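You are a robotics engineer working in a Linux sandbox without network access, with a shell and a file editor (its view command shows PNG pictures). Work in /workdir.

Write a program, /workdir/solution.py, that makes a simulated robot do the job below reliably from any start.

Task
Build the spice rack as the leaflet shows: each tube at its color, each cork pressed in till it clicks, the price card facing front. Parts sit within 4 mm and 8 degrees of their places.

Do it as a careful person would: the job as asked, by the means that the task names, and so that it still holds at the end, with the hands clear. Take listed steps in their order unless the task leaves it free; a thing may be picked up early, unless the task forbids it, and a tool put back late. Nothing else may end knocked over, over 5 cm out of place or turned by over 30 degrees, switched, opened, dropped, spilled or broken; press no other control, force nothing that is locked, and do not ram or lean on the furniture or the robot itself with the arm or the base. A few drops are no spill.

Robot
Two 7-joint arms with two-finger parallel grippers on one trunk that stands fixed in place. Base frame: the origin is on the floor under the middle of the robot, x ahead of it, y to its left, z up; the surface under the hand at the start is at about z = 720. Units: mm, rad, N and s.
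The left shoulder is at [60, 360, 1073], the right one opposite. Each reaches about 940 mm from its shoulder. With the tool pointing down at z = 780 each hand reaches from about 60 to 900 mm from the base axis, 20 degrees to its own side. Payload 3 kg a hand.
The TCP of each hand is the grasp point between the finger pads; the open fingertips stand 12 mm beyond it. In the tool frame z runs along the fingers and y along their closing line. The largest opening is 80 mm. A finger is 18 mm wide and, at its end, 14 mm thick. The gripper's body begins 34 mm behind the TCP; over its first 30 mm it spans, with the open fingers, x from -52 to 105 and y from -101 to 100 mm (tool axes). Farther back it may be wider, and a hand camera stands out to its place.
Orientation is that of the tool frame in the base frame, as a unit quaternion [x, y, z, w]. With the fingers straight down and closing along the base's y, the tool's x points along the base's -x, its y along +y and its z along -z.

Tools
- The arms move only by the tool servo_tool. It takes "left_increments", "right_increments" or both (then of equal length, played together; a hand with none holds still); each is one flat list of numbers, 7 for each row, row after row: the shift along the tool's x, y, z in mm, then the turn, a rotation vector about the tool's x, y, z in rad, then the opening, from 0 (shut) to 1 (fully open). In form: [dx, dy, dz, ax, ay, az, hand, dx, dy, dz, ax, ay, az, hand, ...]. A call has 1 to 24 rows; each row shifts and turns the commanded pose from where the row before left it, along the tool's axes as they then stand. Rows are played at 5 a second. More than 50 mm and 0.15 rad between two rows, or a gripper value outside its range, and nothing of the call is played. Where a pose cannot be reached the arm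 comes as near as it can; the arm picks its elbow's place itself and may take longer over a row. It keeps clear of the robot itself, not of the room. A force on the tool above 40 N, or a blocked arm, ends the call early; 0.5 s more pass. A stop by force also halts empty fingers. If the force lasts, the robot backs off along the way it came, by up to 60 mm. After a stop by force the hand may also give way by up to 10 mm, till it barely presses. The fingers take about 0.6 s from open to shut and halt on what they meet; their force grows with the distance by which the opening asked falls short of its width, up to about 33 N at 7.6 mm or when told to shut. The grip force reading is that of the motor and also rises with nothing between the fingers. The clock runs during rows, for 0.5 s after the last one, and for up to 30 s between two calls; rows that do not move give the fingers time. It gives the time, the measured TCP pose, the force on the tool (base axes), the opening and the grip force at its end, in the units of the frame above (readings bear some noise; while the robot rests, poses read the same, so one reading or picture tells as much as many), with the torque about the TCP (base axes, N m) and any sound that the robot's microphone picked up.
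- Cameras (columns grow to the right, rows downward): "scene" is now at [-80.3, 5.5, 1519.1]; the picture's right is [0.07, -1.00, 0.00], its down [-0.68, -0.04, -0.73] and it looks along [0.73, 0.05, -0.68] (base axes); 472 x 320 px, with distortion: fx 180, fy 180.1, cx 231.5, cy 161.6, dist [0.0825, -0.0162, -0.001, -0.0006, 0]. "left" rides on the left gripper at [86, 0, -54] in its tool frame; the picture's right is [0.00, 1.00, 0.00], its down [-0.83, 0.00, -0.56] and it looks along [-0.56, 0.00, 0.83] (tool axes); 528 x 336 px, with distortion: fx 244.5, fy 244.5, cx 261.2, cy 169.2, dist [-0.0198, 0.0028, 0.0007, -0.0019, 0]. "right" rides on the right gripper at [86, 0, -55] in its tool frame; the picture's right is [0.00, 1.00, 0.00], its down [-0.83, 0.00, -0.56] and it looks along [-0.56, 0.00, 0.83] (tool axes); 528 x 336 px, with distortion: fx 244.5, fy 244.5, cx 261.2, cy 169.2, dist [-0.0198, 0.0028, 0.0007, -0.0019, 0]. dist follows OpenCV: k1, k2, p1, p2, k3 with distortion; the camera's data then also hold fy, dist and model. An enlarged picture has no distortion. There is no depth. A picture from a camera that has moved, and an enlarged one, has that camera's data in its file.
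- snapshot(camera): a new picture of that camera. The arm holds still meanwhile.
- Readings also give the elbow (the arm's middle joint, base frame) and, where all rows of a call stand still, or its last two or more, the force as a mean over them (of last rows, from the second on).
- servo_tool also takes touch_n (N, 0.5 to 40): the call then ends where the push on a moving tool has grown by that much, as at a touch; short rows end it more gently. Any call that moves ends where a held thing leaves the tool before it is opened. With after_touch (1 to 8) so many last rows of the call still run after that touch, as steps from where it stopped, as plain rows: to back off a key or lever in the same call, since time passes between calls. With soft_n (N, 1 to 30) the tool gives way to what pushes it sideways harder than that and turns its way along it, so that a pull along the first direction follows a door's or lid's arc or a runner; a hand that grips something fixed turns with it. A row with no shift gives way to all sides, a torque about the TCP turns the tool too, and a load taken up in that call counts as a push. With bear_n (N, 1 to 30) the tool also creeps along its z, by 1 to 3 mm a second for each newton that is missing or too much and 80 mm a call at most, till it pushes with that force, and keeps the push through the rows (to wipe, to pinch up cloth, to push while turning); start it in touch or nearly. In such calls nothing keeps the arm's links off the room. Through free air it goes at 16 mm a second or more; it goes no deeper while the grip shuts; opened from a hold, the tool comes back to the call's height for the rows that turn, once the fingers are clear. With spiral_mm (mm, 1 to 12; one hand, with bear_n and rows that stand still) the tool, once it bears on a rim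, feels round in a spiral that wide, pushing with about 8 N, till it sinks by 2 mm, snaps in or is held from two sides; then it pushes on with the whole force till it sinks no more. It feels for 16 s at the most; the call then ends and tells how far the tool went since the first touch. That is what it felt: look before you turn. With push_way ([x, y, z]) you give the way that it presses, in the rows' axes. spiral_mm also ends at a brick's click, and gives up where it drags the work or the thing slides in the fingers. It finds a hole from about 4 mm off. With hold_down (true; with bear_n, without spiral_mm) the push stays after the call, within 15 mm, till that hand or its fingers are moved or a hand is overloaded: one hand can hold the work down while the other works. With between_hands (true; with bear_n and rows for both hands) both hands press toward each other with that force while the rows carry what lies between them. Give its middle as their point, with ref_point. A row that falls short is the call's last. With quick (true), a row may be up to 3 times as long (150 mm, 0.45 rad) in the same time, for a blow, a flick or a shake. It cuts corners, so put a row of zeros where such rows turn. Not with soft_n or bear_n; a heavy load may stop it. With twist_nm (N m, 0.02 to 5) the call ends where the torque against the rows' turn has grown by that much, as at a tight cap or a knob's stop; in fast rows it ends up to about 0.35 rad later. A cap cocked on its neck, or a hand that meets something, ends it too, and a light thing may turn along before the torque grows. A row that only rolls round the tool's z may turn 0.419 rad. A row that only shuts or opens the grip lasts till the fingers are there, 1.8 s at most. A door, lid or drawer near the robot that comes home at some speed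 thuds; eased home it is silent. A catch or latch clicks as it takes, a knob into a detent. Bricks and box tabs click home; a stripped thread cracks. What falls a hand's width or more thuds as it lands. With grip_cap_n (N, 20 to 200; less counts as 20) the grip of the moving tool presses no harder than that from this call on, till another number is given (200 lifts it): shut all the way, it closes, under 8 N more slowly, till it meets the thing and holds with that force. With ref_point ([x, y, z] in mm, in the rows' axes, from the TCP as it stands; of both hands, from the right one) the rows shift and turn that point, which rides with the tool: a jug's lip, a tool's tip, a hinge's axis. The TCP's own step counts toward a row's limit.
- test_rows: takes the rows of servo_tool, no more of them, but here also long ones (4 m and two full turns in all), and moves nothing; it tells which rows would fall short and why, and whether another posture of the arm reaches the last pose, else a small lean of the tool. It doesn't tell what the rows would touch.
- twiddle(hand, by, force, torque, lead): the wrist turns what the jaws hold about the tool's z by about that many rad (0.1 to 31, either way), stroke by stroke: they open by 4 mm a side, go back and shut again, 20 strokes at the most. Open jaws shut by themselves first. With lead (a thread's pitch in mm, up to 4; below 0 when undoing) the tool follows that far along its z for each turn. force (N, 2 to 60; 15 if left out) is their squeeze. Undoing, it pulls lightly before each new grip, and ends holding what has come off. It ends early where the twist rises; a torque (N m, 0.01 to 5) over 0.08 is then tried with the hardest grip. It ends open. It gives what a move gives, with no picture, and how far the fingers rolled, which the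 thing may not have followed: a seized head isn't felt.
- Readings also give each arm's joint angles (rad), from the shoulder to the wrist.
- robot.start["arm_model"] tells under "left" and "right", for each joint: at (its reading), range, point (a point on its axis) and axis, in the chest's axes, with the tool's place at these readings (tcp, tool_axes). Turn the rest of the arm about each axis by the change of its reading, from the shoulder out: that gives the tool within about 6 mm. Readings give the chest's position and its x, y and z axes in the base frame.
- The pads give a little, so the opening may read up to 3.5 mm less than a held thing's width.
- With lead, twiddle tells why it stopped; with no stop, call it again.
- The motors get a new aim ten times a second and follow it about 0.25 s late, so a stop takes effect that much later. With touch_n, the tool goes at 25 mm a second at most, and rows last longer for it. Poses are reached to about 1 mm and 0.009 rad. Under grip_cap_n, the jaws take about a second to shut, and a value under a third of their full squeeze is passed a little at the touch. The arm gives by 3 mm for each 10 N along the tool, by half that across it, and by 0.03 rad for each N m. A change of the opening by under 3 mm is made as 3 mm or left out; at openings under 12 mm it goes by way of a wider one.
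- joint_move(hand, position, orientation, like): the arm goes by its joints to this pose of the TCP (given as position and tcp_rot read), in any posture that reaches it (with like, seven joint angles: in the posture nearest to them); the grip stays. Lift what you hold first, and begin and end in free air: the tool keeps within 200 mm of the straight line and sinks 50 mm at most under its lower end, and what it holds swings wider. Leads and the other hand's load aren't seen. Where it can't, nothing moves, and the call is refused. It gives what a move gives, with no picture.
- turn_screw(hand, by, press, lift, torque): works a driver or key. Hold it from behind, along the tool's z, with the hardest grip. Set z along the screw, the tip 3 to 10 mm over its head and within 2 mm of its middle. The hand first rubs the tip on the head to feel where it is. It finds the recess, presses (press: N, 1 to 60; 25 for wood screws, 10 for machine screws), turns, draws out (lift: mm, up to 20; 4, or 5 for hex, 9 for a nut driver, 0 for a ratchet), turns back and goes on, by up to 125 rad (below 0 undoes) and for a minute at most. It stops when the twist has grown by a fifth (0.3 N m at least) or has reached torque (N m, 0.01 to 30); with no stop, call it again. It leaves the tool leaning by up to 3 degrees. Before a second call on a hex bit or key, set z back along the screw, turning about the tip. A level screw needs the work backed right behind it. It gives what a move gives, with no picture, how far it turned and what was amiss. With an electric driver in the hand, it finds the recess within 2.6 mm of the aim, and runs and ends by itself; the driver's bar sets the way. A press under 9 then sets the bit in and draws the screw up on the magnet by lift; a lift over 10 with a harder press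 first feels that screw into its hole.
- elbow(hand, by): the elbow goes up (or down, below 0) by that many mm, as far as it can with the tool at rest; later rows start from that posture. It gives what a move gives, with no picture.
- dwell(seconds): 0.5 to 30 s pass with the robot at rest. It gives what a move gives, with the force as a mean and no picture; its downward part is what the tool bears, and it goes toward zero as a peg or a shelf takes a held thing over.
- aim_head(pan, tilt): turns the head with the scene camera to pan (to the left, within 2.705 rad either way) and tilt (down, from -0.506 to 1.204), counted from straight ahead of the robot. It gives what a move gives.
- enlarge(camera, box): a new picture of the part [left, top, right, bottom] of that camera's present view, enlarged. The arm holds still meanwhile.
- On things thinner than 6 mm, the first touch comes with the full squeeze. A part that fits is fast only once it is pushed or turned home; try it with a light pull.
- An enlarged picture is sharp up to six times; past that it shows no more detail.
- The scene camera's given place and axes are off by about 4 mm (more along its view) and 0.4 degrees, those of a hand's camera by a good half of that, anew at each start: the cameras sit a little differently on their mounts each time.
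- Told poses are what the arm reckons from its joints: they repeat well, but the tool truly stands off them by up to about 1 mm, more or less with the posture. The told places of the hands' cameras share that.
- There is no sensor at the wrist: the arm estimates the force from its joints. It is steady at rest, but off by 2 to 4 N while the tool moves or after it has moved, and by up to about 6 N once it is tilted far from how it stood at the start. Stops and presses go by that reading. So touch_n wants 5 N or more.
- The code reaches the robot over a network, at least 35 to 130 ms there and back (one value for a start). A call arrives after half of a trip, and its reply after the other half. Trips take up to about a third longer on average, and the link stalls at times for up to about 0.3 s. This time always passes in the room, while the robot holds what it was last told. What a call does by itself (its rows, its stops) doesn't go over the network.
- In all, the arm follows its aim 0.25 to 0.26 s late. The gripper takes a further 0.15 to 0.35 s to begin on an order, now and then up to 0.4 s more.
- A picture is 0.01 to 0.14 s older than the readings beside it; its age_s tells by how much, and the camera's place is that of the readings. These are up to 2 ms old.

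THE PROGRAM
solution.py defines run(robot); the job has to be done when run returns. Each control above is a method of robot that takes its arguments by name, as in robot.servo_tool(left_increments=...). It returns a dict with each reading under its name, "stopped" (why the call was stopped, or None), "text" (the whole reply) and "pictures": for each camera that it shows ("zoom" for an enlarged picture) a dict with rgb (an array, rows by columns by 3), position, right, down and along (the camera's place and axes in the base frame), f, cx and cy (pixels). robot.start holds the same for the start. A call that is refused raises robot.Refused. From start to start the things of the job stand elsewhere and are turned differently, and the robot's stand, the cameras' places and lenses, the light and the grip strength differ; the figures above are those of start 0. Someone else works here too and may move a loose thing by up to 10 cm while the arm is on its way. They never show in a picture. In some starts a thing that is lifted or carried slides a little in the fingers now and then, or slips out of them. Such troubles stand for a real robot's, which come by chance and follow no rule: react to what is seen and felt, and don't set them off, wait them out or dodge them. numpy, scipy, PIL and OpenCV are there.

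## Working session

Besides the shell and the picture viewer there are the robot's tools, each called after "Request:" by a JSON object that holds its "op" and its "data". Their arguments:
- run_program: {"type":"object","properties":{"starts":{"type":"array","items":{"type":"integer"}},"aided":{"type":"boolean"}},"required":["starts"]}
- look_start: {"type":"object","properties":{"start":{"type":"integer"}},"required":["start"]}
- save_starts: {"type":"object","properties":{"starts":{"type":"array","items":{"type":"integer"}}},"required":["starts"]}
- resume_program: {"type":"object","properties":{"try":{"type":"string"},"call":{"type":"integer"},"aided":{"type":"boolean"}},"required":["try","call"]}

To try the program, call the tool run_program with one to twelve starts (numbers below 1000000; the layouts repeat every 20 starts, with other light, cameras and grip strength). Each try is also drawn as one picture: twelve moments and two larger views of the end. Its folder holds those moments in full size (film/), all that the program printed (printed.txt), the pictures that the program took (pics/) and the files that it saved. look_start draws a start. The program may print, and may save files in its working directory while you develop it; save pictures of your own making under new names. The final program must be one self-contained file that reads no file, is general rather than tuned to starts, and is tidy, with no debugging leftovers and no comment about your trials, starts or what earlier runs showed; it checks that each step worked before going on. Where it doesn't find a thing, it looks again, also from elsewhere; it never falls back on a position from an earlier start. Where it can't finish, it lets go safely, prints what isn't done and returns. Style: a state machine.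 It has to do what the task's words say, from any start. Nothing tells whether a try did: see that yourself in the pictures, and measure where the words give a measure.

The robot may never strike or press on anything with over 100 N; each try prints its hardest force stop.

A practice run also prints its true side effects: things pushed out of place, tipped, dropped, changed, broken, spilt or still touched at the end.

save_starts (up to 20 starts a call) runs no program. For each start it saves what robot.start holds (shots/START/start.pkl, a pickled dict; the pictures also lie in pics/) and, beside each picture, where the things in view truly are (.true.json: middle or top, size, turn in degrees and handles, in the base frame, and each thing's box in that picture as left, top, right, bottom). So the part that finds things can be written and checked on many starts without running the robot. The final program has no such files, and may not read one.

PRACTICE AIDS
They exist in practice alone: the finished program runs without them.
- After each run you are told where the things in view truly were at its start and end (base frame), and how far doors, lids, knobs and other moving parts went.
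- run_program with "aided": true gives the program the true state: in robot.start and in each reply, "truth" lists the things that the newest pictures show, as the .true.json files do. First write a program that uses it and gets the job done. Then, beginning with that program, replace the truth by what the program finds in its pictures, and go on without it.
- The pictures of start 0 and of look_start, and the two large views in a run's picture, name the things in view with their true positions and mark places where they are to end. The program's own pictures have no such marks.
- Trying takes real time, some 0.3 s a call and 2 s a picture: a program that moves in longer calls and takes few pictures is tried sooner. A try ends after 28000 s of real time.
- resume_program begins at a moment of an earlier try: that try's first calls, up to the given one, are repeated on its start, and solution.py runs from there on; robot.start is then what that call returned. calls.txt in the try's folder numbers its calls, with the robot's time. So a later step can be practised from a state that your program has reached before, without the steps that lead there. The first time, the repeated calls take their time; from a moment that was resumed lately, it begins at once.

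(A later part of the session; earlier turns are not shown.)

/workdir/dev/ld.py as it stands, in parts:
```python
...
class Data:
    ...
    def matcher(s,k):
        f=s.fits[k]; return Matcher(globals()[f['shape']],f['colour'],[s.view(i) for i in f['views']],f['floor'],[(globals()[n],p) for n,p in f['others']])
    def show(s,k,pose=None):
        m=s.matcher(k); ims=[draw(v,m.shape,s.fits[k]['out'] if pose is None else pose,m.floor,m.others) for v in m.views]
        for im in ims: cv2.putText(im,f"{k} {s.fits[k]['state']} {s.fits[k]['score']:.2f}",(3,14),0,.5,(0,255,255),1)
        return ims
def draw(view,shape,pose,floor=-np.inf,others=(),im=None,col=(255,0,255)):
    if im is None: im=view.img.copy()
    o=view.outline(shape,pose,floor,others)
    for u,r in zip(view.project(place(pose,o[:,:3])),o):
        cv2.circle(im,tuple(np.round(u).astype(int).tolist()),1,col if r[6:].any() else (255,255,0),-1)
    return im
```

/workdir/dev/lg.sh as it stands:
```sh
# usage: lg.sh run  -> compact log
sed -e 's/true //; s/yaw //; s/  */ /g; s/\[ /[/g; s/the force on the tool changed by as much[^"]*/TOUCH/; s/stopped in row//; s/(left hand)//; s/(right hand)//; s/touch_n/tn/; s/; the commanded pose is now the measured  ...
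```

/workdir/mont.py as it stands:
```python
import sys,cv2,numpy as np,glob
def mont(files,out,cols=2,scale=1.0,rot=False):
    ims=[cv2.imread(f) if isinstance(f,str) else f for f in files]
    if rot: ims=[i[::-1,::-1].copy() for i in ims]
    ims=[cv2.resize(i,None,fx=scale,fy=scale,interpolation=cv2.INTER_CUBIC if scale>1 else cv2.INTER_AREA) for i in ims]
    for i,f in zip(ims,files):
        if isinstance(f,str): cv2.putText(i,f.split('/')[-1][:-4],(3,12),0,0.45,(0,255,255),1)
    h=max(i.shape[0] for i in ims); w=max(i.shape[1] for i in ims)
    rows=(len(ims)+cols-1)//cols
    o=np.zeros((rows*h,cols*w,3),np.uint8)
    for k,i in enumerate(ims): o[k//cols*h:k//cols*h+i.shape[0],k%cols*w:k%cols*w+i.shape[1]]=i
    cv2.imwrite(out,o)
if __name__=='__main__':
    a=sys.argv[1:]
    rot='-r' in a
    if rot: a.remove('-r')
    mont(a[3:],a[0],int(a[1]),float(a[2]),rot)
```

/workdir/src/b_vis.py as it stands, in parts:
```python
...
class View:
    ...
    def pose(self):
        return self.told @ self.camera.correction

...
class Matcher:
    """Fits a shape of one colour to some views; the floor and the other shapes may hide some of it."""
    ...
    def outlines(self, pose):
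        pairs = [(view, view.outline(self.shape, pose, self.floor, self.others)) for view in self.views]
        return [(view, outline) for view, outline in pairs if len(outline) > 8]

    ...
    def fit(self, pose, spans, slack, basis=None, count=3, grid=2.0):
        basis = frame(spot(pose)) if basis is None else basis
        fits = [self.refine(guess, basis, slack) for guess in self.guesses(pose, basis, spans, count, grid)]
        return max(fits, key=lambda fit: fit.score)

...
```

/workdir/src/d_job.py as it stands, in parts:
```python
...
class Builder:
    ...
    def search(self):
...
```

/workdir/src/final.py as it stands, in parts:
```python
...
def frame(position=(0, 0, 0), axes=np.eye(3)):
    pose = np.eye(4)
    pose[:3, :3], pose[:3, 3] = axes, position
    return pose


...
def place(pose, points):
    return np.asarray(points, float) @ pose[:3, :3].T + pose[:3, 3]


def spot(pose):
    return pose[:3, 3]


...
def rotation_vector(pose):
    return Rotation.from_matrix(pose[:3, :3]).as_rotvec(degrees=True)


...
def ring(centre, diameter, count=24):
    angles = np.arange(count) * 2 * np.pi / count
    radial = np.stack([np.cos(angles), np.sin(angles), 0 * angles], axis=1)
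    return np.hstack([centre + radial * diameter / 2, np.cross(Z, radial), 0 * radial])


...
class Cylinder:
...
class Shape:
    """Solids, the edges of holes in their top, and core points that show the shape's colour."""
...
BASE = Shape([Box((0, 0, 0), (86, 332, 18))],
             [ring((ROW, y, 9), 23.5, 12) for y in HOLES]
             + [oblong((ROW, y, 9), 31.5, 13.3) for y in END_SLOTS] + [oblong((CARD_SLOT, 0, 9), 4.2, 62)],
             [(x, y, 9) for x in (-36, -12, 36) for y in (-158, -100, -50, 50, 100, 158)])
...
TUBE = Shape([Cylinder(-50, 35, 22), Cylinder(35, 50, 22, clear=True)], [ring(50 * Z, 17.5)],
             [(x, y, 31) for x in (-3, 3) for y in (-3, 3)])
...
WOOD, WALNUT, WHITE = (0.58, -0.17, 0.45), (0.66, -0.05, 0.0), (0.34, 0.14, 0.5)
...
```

View /workdir/runs/018_start9/film.png

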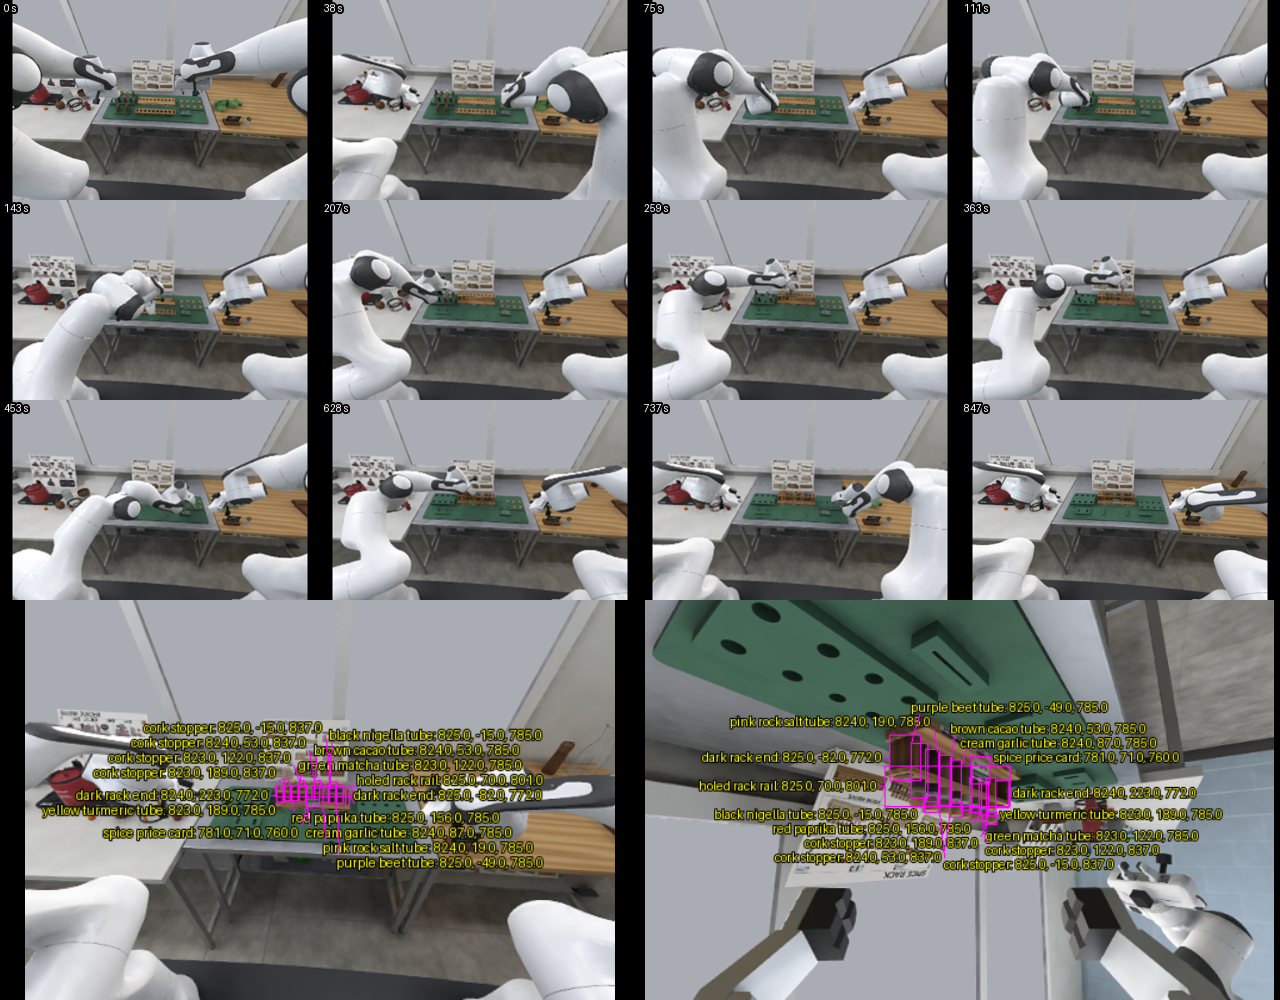

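```bash
cd /workdir; cat > dev/sm.py <<'E'
# one line per transfer
import sys,re,glob
for run in sys.argv[1:]:
  for d in sorted(glob.glob(f'/workdir/runs/{run}*')):
    out=[]; cur=None
    for l in open(d+'/log.txt'):
        if l.startswith('=='):
            m=re.match(r'== (\w+) (\w)\w+ -> \[\s*([\d.-]+)\s+([\d.-]+).*call (\d+)',l); out.append(f"\n{m[1]}{m[2]} y{float(m[4]):.0f} #{m[5]}:")
        elif l.startswith('  hold'):
            m=re.match(r'  hold \[\s*([\d.-]+)\s+([\d.-]+)\s+([\d.-]+)\s*\] pitch ([\d.]+) -> (\w+)',l); out.append(f"h({float(m[1]):.0f},{float(m[3]):.0f},{float(m[4]):.0f})"+('' if m[5]=='INSERT' else m[5]))
        elif 'spiral' in l: m=re.search(r'touch: (\[[^\]]*\])',l); out.append('spiral'+(m[1].replace(' ','') if m else '?'))
        elif l.startswith('  insert'): m=re.match(r'  insert -> (\w+) short ([\d.-]+)',l); out.append(f"{'MISS' if m[1]=='ALIGN' else 'in'}{m[2]}")
        elif l.startswith('  press'): out.append('click' if 'clicked True' in l else 'NOCLICK')
        elif l.startswith('  verify BAD'): out.append('BAD')
        elif 'TROUBLE' in l or 'Error' in l or l.startswith(('  search','end')): out.append(l.strip()[:110])
        elif 'thud' in l: out.append('THUD')
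    text=' '.join(out)
    if '-a' not in sys.argv: text='\n'.join(x for x in text.split('\n') if re.search('MISS|spiral|NOCL|BAD|TROUB|Error|search|end \d|THUD|CARRY|FINISH',x))
    print(d.split('/')[-1]); print(text)
E
python3 dev/sm.py 018 2>/dev/null
```

```text
018_start10
brownl y52 #177: h(-18,38,30) spiral[0.3,0.7,-0.8] in-0.4 
corkr y52 #394: h(-7,14,30) spiral[1.1,-0.8,-0.9] MISS30.1 h(-7,14,30) spiral[0.0,0.6,-0.1] MISS29.6 h(-7,14,30) spiral[0.2,0.0,-0.2] MISS30.1 h(-7,14,30)CARRY h(-7,14,30) in0.3 
corkr y52 #447: h(-6,12,30) spiral[0.2,-0.6,-0.1] MISS29.3 h(-6,12,30) spiral[-2.1,-0.4,-0.1] MISS30.0 h(-6,12,30) spiral[0.2,0.8,0.0] MISS30.5 h(-6,13,30)CARRY h(-7,13,30) in0.7 
corkr y52 #495: h(-6,13,30) spiral[0.0,-1.1,-0.1] MISS29.4 h(-6,13,30) spiral[1.1,-0.3,0.0] MISS29.5 h(-6,12,30) spiral[0.6,-0.1,0.0] MISS29.9 h(-6,12,30)CARRY h(-6,14,30) in0.1 
corkr y52 #545: h(-6,14,30) spiral[-2.3,-3.3,-0.1] MISS30.3 h(-6,14,30) spiral[-0.6,-0.3,-0.1] MISS30.7 h(-6,14,30) spiral[0.9,-1.1,0.1] MISS30.2 h(-6,14,30)CARRY h(-6,14,30) in-0.2 
corkr y52 #598: h(-6,13,30) spiral[-0.2,-0.3,-0.2] MISS29.2 h(-6,13,30) spiral[0.2,0.8,0.0] MISS29.3 h(-6,13,30) spiral[0.0,-0.3,-0.1] MISS30.2 h(-6,13,30)CARRY h(-6,13,30) in0.9 
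corkr y52 #645: h(-6,12,30) spiral[-0.1,0.1,0.0] MISS30.0 h(-6,12,30) spiral[-0.7,0.2,0.0] MISS30.1 h(-6,12,30) spiral[0.1,0.4,0.0] MISS29.9 h(-7,13,30)CARRY h(-6,13,30) in0.4 end 1320.7 calls 699
018_start9
corkr y-49 #453: h(-7,15,30) spiral[0.7,0.2,-0.2] in0.3 click 
cardr y70 #476: h(-11,15,45) in-0.0 end 846.6 calls 498
```

```bash
cd /workdir; sh dev/lg.sh 018_start10 | grep -e '^base' | cut -c1-200; sh dev/lg.sh 018_start10 | grep -B1 "verify" | grep fit | cut -c1-150 | head -20;  sh dev/lg.sh 018_start10 | grep -A11 "== brown" | cut -c1-200; sh dev/lg.sh 018_start10 | grep -A8 "call 394" | cut -c1-200;  cat > dev/v1.py <<'E'
exec(open('/workdir/dev/ld.py').read())
D=Data('018_start10')
ks=[k for k,f in enumerate(D.fits) if f['state']=='align' and f['shape']=='CORK' and abs(spot(f['out'])[1]-52)<6]
kv=[k for k,f in enumerate(D.fits) if f['state']=='verify' and f['shape']=='TUBE' and abs(spot(f['out'])[1]-52)<6]
mont(D.show(ks[0])+D.show(kv[0]),'/tmp/a.png',2,1.0)
E
python3 dev/v1.py
```

```text
base (array([812.9, 69.2, 737.3]), [0.03, 0.02, -0.17]) [([-0.13, 0.61, 0.06], [0.23, 0.02, 0.16]), ([2.89, 0.67, -1.36], [-0.17, -0.02, 0.23])]
 fit20 END v[18, 19] s=0.57/0.86 at [824.6 -81.8 770.3] d [0.1 1.1 -5.9] [1.4 0.1 0.3] 0.5s
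 fit24 END v[23, 24] s=0.67/0.90 at [824.9 220.4 771.2] d [-0.4 -0.8 -5.2] [-0.2 -0.1 0.1] 0.8s
 fit28 RAIL v[28, 29] s=0.75/0.67 at [825.8 68.1 800.4] d [0.9 -1.1 -4.9] [0.1 0.2 -0.1] 0.6s
 fit32 TUBE v[33, 34] s=0.58/0.72 at [824.1 188.3 785.5] d [-1.1 0.1 -3.8] [0. 0.4 -0. ] 0.4s
 fit36 TUBE v[38, 39] s=0.56/0.86 at [824.5 154.3 783.6] d [-0.7 0.2 -5.8] [-0.6 0.6 -0. ] 0.5s
 fit40 TUBE v[43, 44] s=0.58/0.87 at [824.2 120.8 783.8] d [-0.9 0.6 -5.5] [-0.3 0.3 -0. ] 0.6s
 fit44 TUBE v[48, 49] s=0.58/0.97 at [824.9 87.1 784.9] d [-0.1 1. -4.4] [0.8 0.2 0. ] 0.7s
 fit48 TUBE v[53, 54] s=0.59/0.80 at [823.5 52.8 783.9] d [-1.4 0.6 -5.3] [0.6 0.3 -0. ] 0.7s
 fit52 TUBE v[58, 59] s=0.60/0.98 at [824.4 19.3 783.8] d [-0.3 1.1 -5.5] [0.6 0.1 0. ] 0.7s
 fit56 TUBE v[63, 64] s=0.48/0.76 at [824.4 -14.6 783.2] d [-0.2 1.2 -6. ] [0.2 0.6 -0. ] 0.5s
 fit60 TUBE v[68, 69] s=0.52/0.60 at [824.2 -49.3 783.2] d [-0.3 0.5 -6.1] [-0.6 -0. -0. ] 0.4s
 fit64 CORK v[73, 74] s=0.53/0.98 at [824.2 188.7 837.3] d [-0.3 0.4 -4.1] [-0. 0. 0.] 0.5s
 fit68 CORK v[78, 79] s=0.64/0.99 at [748.8 -156.1 742.1] d [0.9 1. -5.9] [0. 0. 0.] 0.6s
 fit72 CORK v[83, 84] s=0.52/0.97 at [825.5 154.7 837. ] d [0.5 -0.2 -4.3] [-0. 0. 0.] 0.5s
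 fit76 CORK v[88, 89] s=0.65/0.99 at [748.5 -156.8 742.3] d [-0.1 -0.4 -5.1] [0. 0. 0.] 0.5s
 fit80 CORK v[93, 94] s=0.52/0.97 at [825.2 120.9 837. ] d [0.7 -0.1 -4.3] [-0. 0. 0.] 0.5s
 fit84 CORK v[98, 99] s=0.44/0.99 at [825.9 86.4 836.2] d [0.8 -0. -5.1] [-0. 0. 0.] 0.5s
 fit96 CORK v[111, 112] s=0.59/0.99 at [748.9 -259.4 742. ] d [1.6 0.4 -6.1] [0. 0. 0.] 0.4s
 fit108 CORK v[124, 125] s=0.59/0.99 at [748.7 -259.3 742. ] d [0.5 0.2 -5.2] [0. 0. -0.] 0.5s
 fit120 CORK v[137, 138] s=0.66/0.99 at [748.5 -260.4 742.2] d [-0.1 -0.9 -5. ] [0. 0. -0.] 0.5s
== brown left -> [824.8 52.2 784.3] call 177 t299
 fit45 TUBE v[50] s=0.47/0.72 at [767.5 287.8 778.7] d [-0.1 -0.5 -0. ] [0. 0. -0.] [767.0, 289.0, 779.0] -90.0 tilt 0 err [0.5 -1.2 -0.3] 0.3s
 fit46 TUBE v[51, 52] s=0.47/0.47 at [825.6 51.1 879.6] d [0.8 0.2 0.1] [0.1 0. 0. ] [825.0, 52.0, 880.0] -139.0 tilt 1 err [0.6 -0.9 -0.4] 0.4s
 fit47 TUBE v[51, 52] s=0.47/0.53 at [825.6 51.1 879.7] d [0.9 0.2 0.1] [0.1 -0.1 0. ] [825.0, 52.0, 880.0] -139.0 tilt 1 err [0.6 -0.9 -0.3] 0.4s
 hold [-18.1 0.1 38. ] pitch 30.0 -> INSERT
 #195 t330 l {'tn': 7.0} [823.2, 54.0, 835.7] F[0.9, 1.7, 0.1] gap 21.5 [" 24 : TOUCH"]
 #196 t347 l {'spiral_mm': 4, 'bear_n': 8} [823.9, 54.7, 825.8] F[0.1, -2.4, 8.8] gap 21.1 ['the left: [0.3, 0.7, -0.8]']
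 insert -> RELEASE short -0.4 clicked False [824.0, 53.0, 785.0] -129.0 tilt 1 err [1.8 -1.7 -1.1]
 fit48 TUBE v[53, 54] s=0.59/0.80 at [823.5 52.8 783.9] d [-1.4 0.6 -5.3] [0.6 0.3 -0. ] 0.7s
 verify OK
== pink left -> [824.7 18.2 784.3] call 201 t352
 fit49 TUBE v[55] s=0.49/0.99 at [857.6 339.9 778.7] d [-0.2 0. -0.1] [0. 0. 0.] [857.0, 341.0, 779.0] -90.0 tilt 0 err [0.6 -1.1 -0.3] 0.3s
== cork right -> [823.7 52.3 836.3] call 394 t667
 fit85 CORK v[100] s=0.71/0.99 at [747.4 -260.1 743.1] d [0.4 -0.6 0.2] [0. 0. 0.] [747.0, -259.0, 744.0] 90.0 tilt 0 err [0.4 -1.1 -0.9] 0.3s
 fit86 CORK v[101, 102] s=0.60/0.99 at [823.6 51.7 871.7] d [-0.1 0.7 -0.2] [-0. 0. -0.] [823.0, 52.0, 873.0] 136.0 tilt 0 err [0.6 -0.3 -1.3] 0.5s
 fit87 CORK v[101, 102] s=0.62/0.99 at [823.7 51.6 871.2] d [-1.9 0.9 -0.4] [-0. 5.5 -0. ] [823.0, 52.0, 873.0] 136.0 tilt 0 err [0.7 -0.4 -1.8] 0.2s
 hold [-6.8 0.7 14. ] pitch 30.0 -> INSERT
 #411 t691 r {'tn': 7.0} [823.4, 51.3, 861.8] F[-1.1, 0.9, 1.0] gap 22.9 [" 5 : TOUCH"]
 #412 t708 r {'spiral_mm': 4, 'bear_n': 8} [824.6, 50.4, 860.8] F[-0.4, -0.3, 5.5] gap 22.9 ['the right: [1.1, -0.8, -0.9]']
 insert -> ALIGN short 30.1 clicked False [825.0, 50.0, 867.0] 136.0 tilt 4 err [0.5 0.3 -0.6]
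 fit88 CORK v[103, 104] s=0.60/0.99 at [825.7 49.9 866.3] d [-0.2 0.4 -0. ] [-0. -0. -0.] [825.0, 50.0, 867.0] 136.0 tilt 4 err [0.7 -0.1 -0.7] 0.5s
```

View /tmp/a.png

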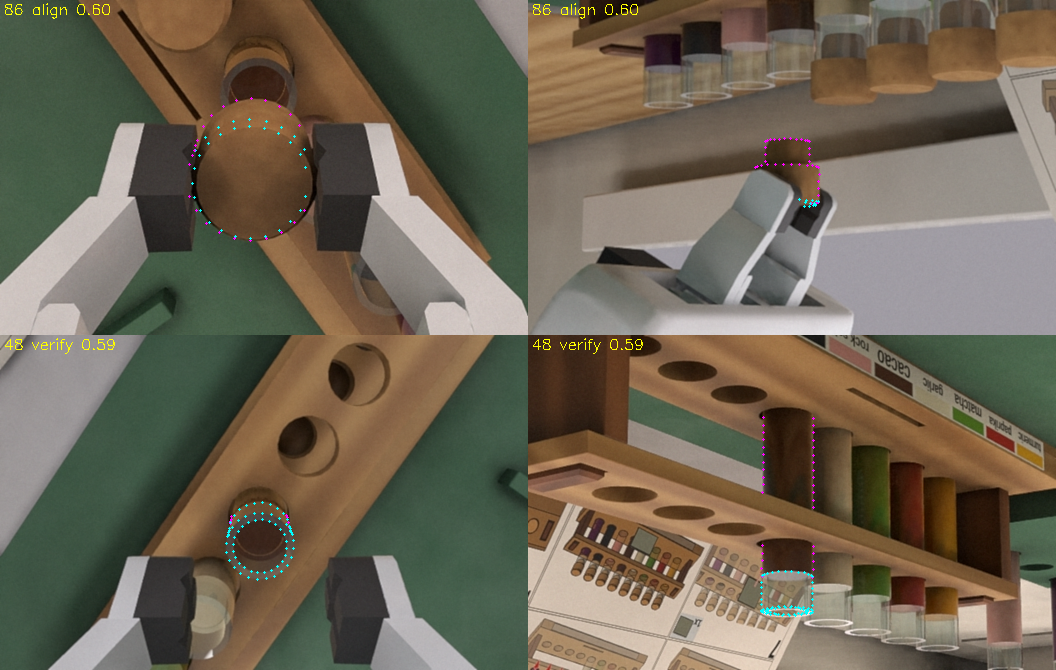

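```bash
cd /workdir; cat > dev/t9.py <<'E'
exec(open('/workdir/dev/ld.py').read())
np.set_printoptions(precision=1)
MOUTH=Shape([Cylinder(-8,0,22,clear=True)],[ring((0,0,0),17.4)],[(0,0,0)])
ims=[]
for run in sys.argv[1:]:
    D=Data(run); print(run,spot(D.base)); last=None
    for k,f in enumerate(D.fits):
        if f['state']!='align' or f['spans'][4]: continue
        m=D.matcher(k); held=(m.shape,f['out']); oth=list(m.others)+[held]
        out=f"{k} {f['shape']} {spot(f['out'])[:2]}"
        T=D.pics[f['views'][0]]['truth']
        if f['shape']=='CORK':
            if spot(f['out'])[0]<800: continue
            tube=min((p for s,p in oth if s is TUBE),key=lambda p:norm(spot(p)[:2]-spot(f['out'])[:2]))
            o2=[(s,p) for s,p in oth if p is not tube]
            st=frame((*place(tube,50*Z)[:2],spot(D.base)[2]+97))
            b=Matcher(MOUTH,None,m.views[:1],floor=spot(st)[2]-.5,others=o2).fit(st,(5,5,0,0,0,0),(3,3,0,0,0,0),grid=1)
            t=min((t for t in T if 'tube' in t['name']),key=lambda t:norm(t['centre']-spot(tube)))
            out+=f" was {spot(st)[:2]} mouth {spot(b.pose)[:2]} s{b.score:.2f} true tube {t['centre'][:2]} {t['tilt']}"
            if len(ims)<12 and k%3==0: ims.append(draw(m.views[0],MOUTH,b.pose,spot(st)[2]-.5,o2)[20:180,180:350])
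        b=Matcher(BASE,WOOD,m.views,others=oth).fit(D.base,(6,6,0,0,0,1),(2,2,0,0,0,.3),count=2)
        t=[t for t in T if 'base' in t['name']]
        out+=f" | base {spot(b.pose)[:2]-spot(D.base)[:2]} {rotation_vector(b.pose@inv(D.base))[2]:.1f} s{b.score:.2f} n{[len(o) for _,o in Matcher(BASE,WOOD,m.views,others=oth).outlines(b.pose)]} {t[0]['centre'][:2] if t else ''}"
        if k<150: print(out)
mont(ims,'/tmp/a.png',6,1.5)
E
python3 dev/t9.py 018_start10 018_start9 | grep -v TUBE
```

```text
018_start10 [812.9  69.2 737.3]
18 END [824.1 -82.9] | base [-0.6 -0.2] 0.5 s0.78 n[39, 177] 
22 END [826.2 220.5] | base [-0.6 -0.3] -0.0 s0.86 n[48, 83] 
26 RAIL [824.8  69.4] | base [-0.  1.] -0.1 s0.82 n[15, 181] 
62 CORK [824.5 187.7] was [824.4 188.2] mouth [828.  183.4] s0.27 true tube [824.0, 190.0] 0 | base [-0.3 -0.5] 0.0 s0.43 n[11] 
70 CORK [825.6 153.9] was [825.  154.9] mouth [825.  154.7] s0.30 true tube [825.0, 156.0] 0 | base [ 0.1 -0.9] 0.1 s0.56 n[29] 
78 CORK [824.6 120.2] was [824.5 121. ] mouth [824.7 120.5] s0.30 true tube [824.0, 122.0] 0 | base [ 0.6 -1.1] 0.2 s0.62 n[35] 
82 CORK [824.6  85.7] was [825.1  86.4] mouth [826.8  88.3] s0.29 true tube [825.0, 88.0] 0 | base [-0.2  0.1] 0.0 s0.48 n[29] 
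86 CORK [823.6  51.7] was [823.7  52.3] mouth [826.2  52.8] s0.37 true tube [824.0, 54.0] 1 | base [0.3 0.6] -0.1 s0.71 n[41] 
88 CORK [825.7  49.9] was [823.7  52.3] mouth [825.3  53.5] s0.37 true tube [824.0, 54.0] 0 | base [ 0.1 -2. ] 0.0 s0.44 n[39] 
90 CORK [824.   52.8] was [823.7  52.3] mouth [825.9  53.6] s0.36 true tube [825.0, 54.0] 0 | base [0.1 1.2] 0.1 s0.64 n[40] 
92 CORK [824.1  52.7] was [823.7  52.3] mouth [826.7  53.3] s0.36 true tube [825.0, 54.0] 0 | base [1.6 1.3] -0.3 s0.68 n[41] 
98 CORK [824.4  51. ] was [823.7  52.3] mouth [826.2  53.2] s0.37 true tube [825.0, 54.0] 0 | base [0.2 0.7] 0.0 s0.68 n[41] 
100 CORK [825.2  51. ] was [823.7  52.3] mouth [826.4  53.5] s0.38 true tube [825.0, 54.0] 0 | base [0.4 2. ] 0.1 s0.67 n[40] 
102 CORK [822.5  52.7] was [823.7  52.3] mouth [826.1  53.3] s0.38 true tube [825.0, 54.0] 0 | base [0.  0.6] 0.1 s0.60 n[42] 
104 CORK [823.9  53.4] was [823.7  52.3] mouth [826.2  53.8] s0.36 true tube [826.0, 55.0] 0 | base [0.2 0.6] 0.5 s0.44 n[40] 
110 CORK [824.1  50.5] was [823.7  52.3] mouth [826.5  53.9] s0.36 true tube [826.0, 55.0] 0 | base [ 0.4 -0. ] 0.2 s0.60 n[40] 
112 CORK [824.7  51.4] was [823.7  52.3] mouth [826.8  53.7] s0.36 true tube [826.0, 54.0] 0 | base [2.2 4. ] -0.4 s0.62 n[36] 
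114 CORK [825.   51.4] was [823.7  52.3] mouth [826.8  53.8] s0.37 true tube [826.0, 55.0] 0 | base [1.2 2. ] -0.1 s0.55 n[40] 
116 CORK [825.6  52.4] was [823.7  52.3] mouth [827.2  53.7] s0.37 true tube [826.0, 55.0] 0 | base [ 2. -0.] -0.3 s0.65 n[34] 
122 CORK [825.8  51.1] was [823.7  52.3] mouth [827.1  53.7] s0.36 true tube [826.0, 55.0] 0 | base [1.3 0. ] -0.0 s0.71 n[39] 
124 CORK [822.5  49.3] was [823.7  52.3] mouth [827.2  53.7] s0.38 true tube [826.0, 54.0] 0 | base [1.6 0.5] 0.0 s0.70 n[40] 
126 CORK [823.4  51.6] was [823.7  52.3] mouth [827.1  53.8] s0.39 true tube [826.0, 55.0] 0 | base [2. 4.] -0.2 s0.65 n[40] 
128 CORK [825.1  51. ] was [823.7  52.3] mouth [827.6  53.9] s0.36 true tube [827.0, 55.0] 0 | base [2.3 1.7] -0.2 s0.64 n[35] 
130 CORK [ 812.8 -259.9] was [824.2 -48.9] mouth [819.2 -53.9] s0.00 true tube [826.0, -47.0] 0 | base [1.6 3.5] 0.0 s0.62 n[30] 
134 CORK [823.8  51.2] was [823.7  52.3] mouth [827.8  53.8] s0.38 true tube [827.0, 55.0] 0 | base [2. 0.] 0.0 s0.71 n[39] 
136 CORK [825.5  50.9] was [823.7  52.3] mouth [827.8  53.9] s0.35 true tube [827.0, 55.0] 0 | base [2.2 1.5] 0.0 s0.69 n[36] 
138 CORK [823.6  52.1] was [823.7  52.3] mouth [827.6  54.3] s0.40 true tube [827.0, 55.0] 0 | base [1.7 1.6] 0.1 s0.69 n[41] 
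140 CORK [824.2  51.8] was [823.7  52.3] mouth [827.8  54.2] s0.38 true tube [827.0, 55.0] 0 | base [1.8 1.6] 0.2 s0.68 n[41] 
142 CORK [ 814.2 -259.2] was [824.2 -48.9] mouth [819.2 -53.9] s0.00 true tube [826.0, -47.0] 0 | base [-0.   3.7] 0.8 s0.62 n[30] 
146 CORK [823.2  51.2] was [823.7  52.3] mouth [827.5  54.3] s0.40 true tube [827.0, 55.0] 0 | base [1.9 0.6] 0.0 s0.70 n[40] 
148 CORK [825.3  52.3] was [823.7  52.3] mouth [827.9  54.2] s0.38 true tube [827.0, 55.0] 0 | base [2.2 2. ] 0.1 s0.71 n[37] 
018_start9 [810.1  69.9 738.1]
18 END [821.6 -82.8] | base [0.2 0.3] -0.1 s0.81 n[35, 172] 
22 END [821.9 222. ] | base [-0.  -0.3] 0.0 s0.89 n[34, 87] 
26 RAIL [820.4  68.8] | base [0.  1.1] -0.5 s0.73 n[16, 194] 
62 CORK [822.1 186.9] was [821.  187.3] mouth [825.3 182.9] s0.29 true tube [823.0, 188.0] 0 | base [-0.3  0. ] -0.0 s0.39 n[9] 
70 CORK [821.5 154.3] was [822.2 155.7] mouth [822.  155.3] s0.33 true tube [824.0, 156.0] 0 | base [-0.4  0. ] -0.1 s0.53 n[16] 
78 CORK [820.8 118.9] was [821.1 120. ] mouth [821.2 120.3] s0.30 true tube [823.0, 121.0] 0 | base [-0.1  0.4] -0.1 s0.66 n[31] 
82 CORK [820.1  86.9] was [821.5  86.1] mouth [824.2  89.9] s0.27 true tube [824.0, 87.0] 0 | base [ 1.  -0.7] -0.0 s0.59 n[21] 
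86 CORK [819.2  54. ] was [820.9  53.3] mouth [822.   52.7] s0.34 true tube [823.0, 54.0] 0 | base [ 1.4 -2. ] -0.1 s0.65 n[30] 
90 CORK [820.8  18.7] was [820.7  18.3] mouth [822.   18.5] s0.25 true tube [823.0, 19.0] 0 | base [1.2 0.4] -0.1 s0.65 n[31] 
94 CORK [821.4 -13.9] was [822.  -14.6] mouth [823.  -15.2] s0.35 true tube [825.0, -14.0] 0 | base [ 0.7 -0.1] -0.0 s0.48 n[13] 
98 CORK [819.4 -47.9] was [820.7 -48.6] mouth [822.9 -49.1] s0.32 true tube [824.0, -48.0] 1 | base [-0.6 -0.6] 0.8 s0.33 n[9] 
102 CARD [780.3  69.2] | base [-1.9  1.9] 0.1 s0.69 n[22, 118] 
```

View /tmp/a.png

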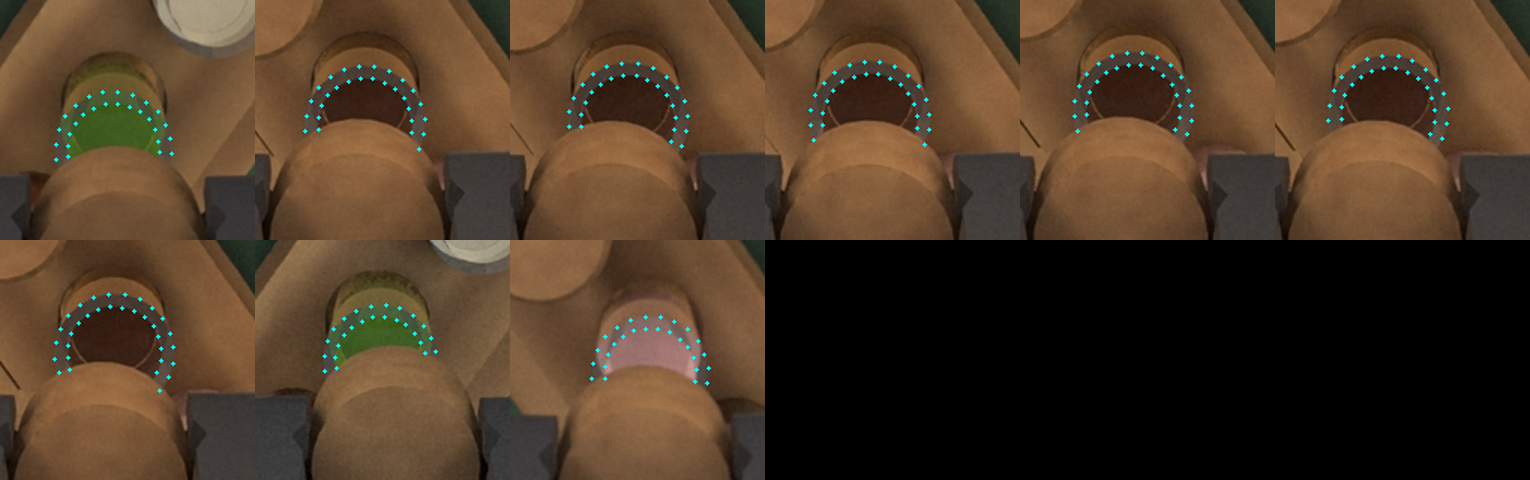

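```bash
cd /workdir; ls; ls src dev runs; wc -l src/*.py; cat src/a_geo.py
```

```text
__pycache__
dev
mont.py
pics
runs
shots
solution.py
src
start0
dev:
col.py
e1.py
e2.py
e3.py
e4.py
e5.py
e6.py
e7.py
e8.py
ld.py
leaf.py
lg.sh
lib0.py
m1.pkl
m1.py
m2.py
meas.py
reach.py
sm.py
sub.py
t1.py
t2.py
t3.py
t4.py
t5.py
t6.py
t7.py
t8.py
t9.py
tv.py
v1.py

runs:
002_start0
003_start0
004_start0
005_start0
006_start0
007_start0
008_start0
008_start1
009_start0
010_start0
010_start1
010_start2
010_start3
010_start4
010_start5
011_start0
012_start1
012_start6
013_start0
013_start1
013_start2
014_start0
015_start1
016_start1
017_start7
017_start8
018_start10
018_start9

src:
a_geo.py
b_vis.py
build.sh
c_arm.py
d_job.py
final.py
harness.py
stop_survey.py
   231 src/a_geo.py
   268 src/b_vis.py
   147 src/c_arm.py
   526 src/d_job.py
  1172 src/final.py
    87 src/harness.py
     1 src/stop_survey.py
  2432 total
"""Builds the spice rack in the leaflet's order: ends, rail, tubes, corks, price card.

Every part is found and measured by fitting its outline to the hand cameras' pictures.
While one hand carries a part, the other looks at it from the side, so that a part which
has slid in the fingers is still set in straight.  Lengths are in mm, angles in degrees.
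"""
import itertools
from dataclasses import dataclass
from enum import Enum, auto
from functools import cached_property

import cv2
import numpy as np
from numpy.linalg import inv, norm
from scipy.ndimage import map_coordinates
from scipy.optimize import least_squares, linear_sum_assignment
from scipy.spatial.transform import Rotation

X, Y, Z = np.eye(3)


# ---------------------------------------------------------------- poses (4 x 4 matrices)

def frame(position=(0, 0, 0), axes=np.eye(3)):
    pose = np.eye(4)
    pose[:3, :3], pose[:3, 3] = axes, position
    return pose


def turn(axis, degrees=1.0):
    return frame(axes=Rotation.from_rotvec(np.multiply(axis, degrees), degrees=True).as_matrix())


def moved(pose, step, basis):
    """The pose after a step (shift, then rotation vector) along and about the basis' axes."""
    return basis @ frame(step[:3]) @ turn(step[3:]) @ inv(basis) @ pose


def raised(pose, height):
    return frame(height * Z) @ pose


def place(pose, points):
    return np.asarray(points, float) @ pose[:3, :3].T + pose[:3, 3]


def spot(pose):
    return pose[:3, 3]


def unit(vectors):
    return vectors / np.maximum(norm(vectors, axis=-1, keepdims=True), 1e-9)


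def bearing(vector):
    return np.degrees(np.arctan2(vector[1], vector[0]))


def angle_between(a, b):
    return np.degrees(np.arccos(np.clip(a @ b, -1, 1)))


def rotation_vector(pose):
    return Rotation.from_matrix(pose[:3, :3]).as_rotvec(degrees=True)


def wrapped(degrees, period=360):
    return (degrees + period / 2) % period - period / 2


def attitude(heading, pitch):
    """Fingers down, camera toward the heading; a positive pitch lifts the camera's side."""
    return turn(Z, heading) @ turn(Y, -pitch) @ turn(X, 180)


# ---------------------------------------------------------------- shapes
# An outline is an array of rows: point, direction of the edge, and the way out of the
# shape's colour (zero where the edge is no part of the coloured silhouette).

def line(start, end, outward=(0, 0, 0)):
    start, end = np.asarray(start, float), np.asarray(end, float)
    length = norm(end - start)
    count = int(np.clip(length / 3, 1, 24))
    points = start + np.outer((np.arange(count) + 1) / (count + 1), end - start)
    return np.hstack([points, np.tile([*(end - start) / length, *outward], (count, 1))])


def ring(centre, diameter, count=24):
    angles = np.arange(count) * 2 * np.pi / count
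    radial = np.stack([np.cos(angles), np.sin(angles), 0 * angles], axis=1)
    return np.hstack([centre + radial * diameter / 2, np.cross(Z, radial), 0 * radial])


def oblong(centre, depth, width):
    corners = [np.add(centre, (a * depth / 2, b * width / 2, 0))
               for a, b in ((-1, -1), (1, -1), (1, 1), (-1, 1))]
    return np.vstack([line(corners[i - 1], corners[i]) for i in range(4)])


class Box:
    def __init__(self, centre, size):
        self.centre, self.half = np.array(centre, float), np.array(size, float) / 2

    def contains(self, points, margin=0.0):
        return (abs(points - self.centre) < self.half + margin).all(axis=-1)

    def outline(self, eye):
        rows = []
        for along, first, second in ((X, Y, Z), (Y, Z, X), (Z, X, Y)):
            for a, b in itertools.product((first, -first), (second, -second)):
                middle = self.centre + (a + b) * self.half
                facing = [(eye - middle) @ side > 0 for side in (a, b)]
                if any(facing):
                    outward = 0 * a if all(facing) else b if facing[0] else a
                    rows.append(line(middle - along * self.half, middle + along * self.half, outward))
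        return np.vstack(rows) if rows else np.empty((0, 9))


class Cylinder:
    def __init__(self, bottom, top, diameter, clear=False):
        self.centre = Z * (bottom + top) / 2
        self.half = np.array([diameter, diameter, top - bottom]) / 2
        self.clear = clear

    def contains(self, points, margin=0.0):
        offset = points - self.centre
        return ((norm(offset[..., :2], axis=-1) < self.half[0] + margin)
                & (abs(offset[..., 2]) < self.half[2] + margin))

    def outline(self, eye):
        radius, rows = self.half[0], []
        for cap in (Z, -Z):
            middle = self.centre + cap * self.half
            rim = ring(middle, 2 * radius)
            radial = (rim[:, :3] - middle) / radius
            wall_seen = ((eye - rim[:, :3]) * radial).sum(axis=1) > 0
            cap_seen = (eye - middle) @ cap > 0
            rim[:, 6:] = (radial if cap_seen else cap) * (wall_seen != cap_seen)[:, None]
            rows.append(rim[wall_seen | cap_seen])
        distance = norm(eye[:2])
        if distance > radius:
            for side in (-1, 1):
                radial = turn(Z, bearing(eye) + side * np.degrees(np.arccos(radius / distance)))[:3, 0]
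                middle = self.centre + radius * radial
                rows.append(line(middle - Z * self.half, middle + Z * self.half, radial))
        rows = np.vstack(rows)
        rows[:, 6:] *= not self.clear
        return rows


class Shape:
    """Solids, the edges of holes in their top, and core points that show the shape's colour."""

    def __init__(self, solids, marks=(), core=()):
        self.solids, self.marks, self.core = solids, list(marks), np.array(core, float)
        self.low = np.min([s.centre - s.half for s in solids], axis=0)
        self.high = np.max([s.centre + s.half for s in solids], axis=0)
        self.radius = norm(np.maximum(-self.low, self.high))

    @cached_property
    def edge_points(self):
        return np.vstack([solid.outline(np.full(3, far))[:, :3] for solid in self.solids for far in (-1e3, 1e3)])

    def meets(self, other, pose, margin):
        """Whether the other shape, at this pose in the own frame, comes within the margin."""
        return norm(spot(pose)) < self.radius + other.radius + margin and (
            self.contains(place(pose, other.edge_points), margin).any()
            or other.contains(place(inv(pose), self.edge_points), margin).any())

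    def contains(self, points, margin=0.0):
        return np.any([solid.contains(points, margin) for solid in self.solids], axis=0)

    def hides(self, points, eye):
        rays = unit(eye - points)
        nearest = -(points * rays).sum(axis=1)
        close = (norm(points + nearest[:, None] * rays, axis=1) < self.radius) & (nearest > -self.radius)
        hidden = np.zeros(len(points), bool)
        if close.any():
            steps = np.maximum(nearest[close, None] + np.linspace(-1, 1, 60) * self.radius, 1.0)
            samples = points[close, None] + steps[..., None] * rays[close, None]
            hidden[close] = self.contains(samples, -0.3).any(axis=1)
        return hidden

    def outline(self, eye):
        rows = np.vstack([solid.outline(eye) for solid in self.solids]
                         + [mark for mark in self.marks if eye[2] > mark[0, 2]])
        rows = rows[~self.hides(rows[:, :3], eye)]
        beyond = rows[:, :3] + rows[:, 6:]
        rows[self.contains(beyond, 0.1) | self.hides(beyond, eye), 6:] = 0
        return rows


PALM = [Box((0, 0, -47), (38, 204, 26)), Box((0, 0, -90), (62, 204, 60)), Box((-39, 0, -67), (26, 40, 42))]
HAND_BODY = Shape(PALM + [Box((88, 0, -58), (34, 44, 42))])


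def fingers(gap):
    return [Box((0, side * (gap / 2 + out), z), (19, thick, length))
            for side in (-1, 1) for out, thick, z, length in ((7, 15, 1.5, 22), (20, 14, -22, 26))]


def hand_shape(gap):
    return Shape(fingers(gap) + PALM)


HOLES = 34.0 * (3.5 - np.arange(8))
END_SLOTS = (-152.0, 152.0)
ROW, CARD_SLOT = 12.0, -30.0

BASE = Shape([Box((0, 0, 0), (86, 332, 18))],
             [ring((ROW, y, 9), 23.5, 12) for y in HOLES]
             + [oblong((ROW, y, 9), 31.5, 13.3) for y in END_SLOTS] + [oblong((CARD_SLOT, 0, 9), 4.2, 62)],
             [(x, y, 9) for x in (-36, -12, 36) for y in (-158, -100, -50, 50, 100, 158)])
RAIL = Shape([Box((0, 0, 0), (52, 332, 8))],
             [ring((0, y, 4), 23.8, 12) for y in HOLES] + [oblong((0, y, 4), 32, 13.5) for y in END_SLOTS],
             [(x, y, 4) for x in (-20, 20) for y in (-160, -100, -35, 35, 100, 160)])
END = Shape([Box((0, 0, 0), (52, 12, 50)), Box((0, 0, 30.5), (30, 12, 11)), Box((0, 0, -30.5), (30, 12, 11))],
            core=[(x, 0, z) for x in (-21, 0, 21) for z in (0, 21)])
TUBE = Shape([Cylinder(-50, 35, 22), Cylinder(35, 50, 22, clear=True)], [ring(50 * Z, 17.5)],
             [(x, y, 31) for x in (-3, 3) for y in (-3, 3)])
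CORK = Shape([Cylinder(-2, 11, 24.2), Cylinder(-12, -2, 16.6)], [ring(12 * Z, 22)],
             [(x, y, 8) for x in (-6, 6) for y in (-6, 6)])
CARD = Shape([Box((0, 0, 0), (3, 60, 50))], core=[(0, y, z) for y in (-26, 0, 26) for z in (-5, 24.5)])

# Colours: log(red / green), log(blue / green) and log brightness, all less the green board's.
WOOD, WALNUT, WHITE = (0.58, -0.17, 0.45), (0.66, -0.05, 0.0), (0.34, 0.14, 0.5)
SPICES = {"yellow": (0.68, -0.92, 0.0), "red": (1.3, -0.03, -0.35), "green": (0.04, -0.7, -0.15),
          "cream": (0.42, 0.0, 0.55), "brown": (0.69, -0.03, -0.45), "pink": (0.6, 0.15, 0.55),
          "black": (0.35, 0.18, -0.6), "purple": (0.92, 0.65, -0.3)}
```

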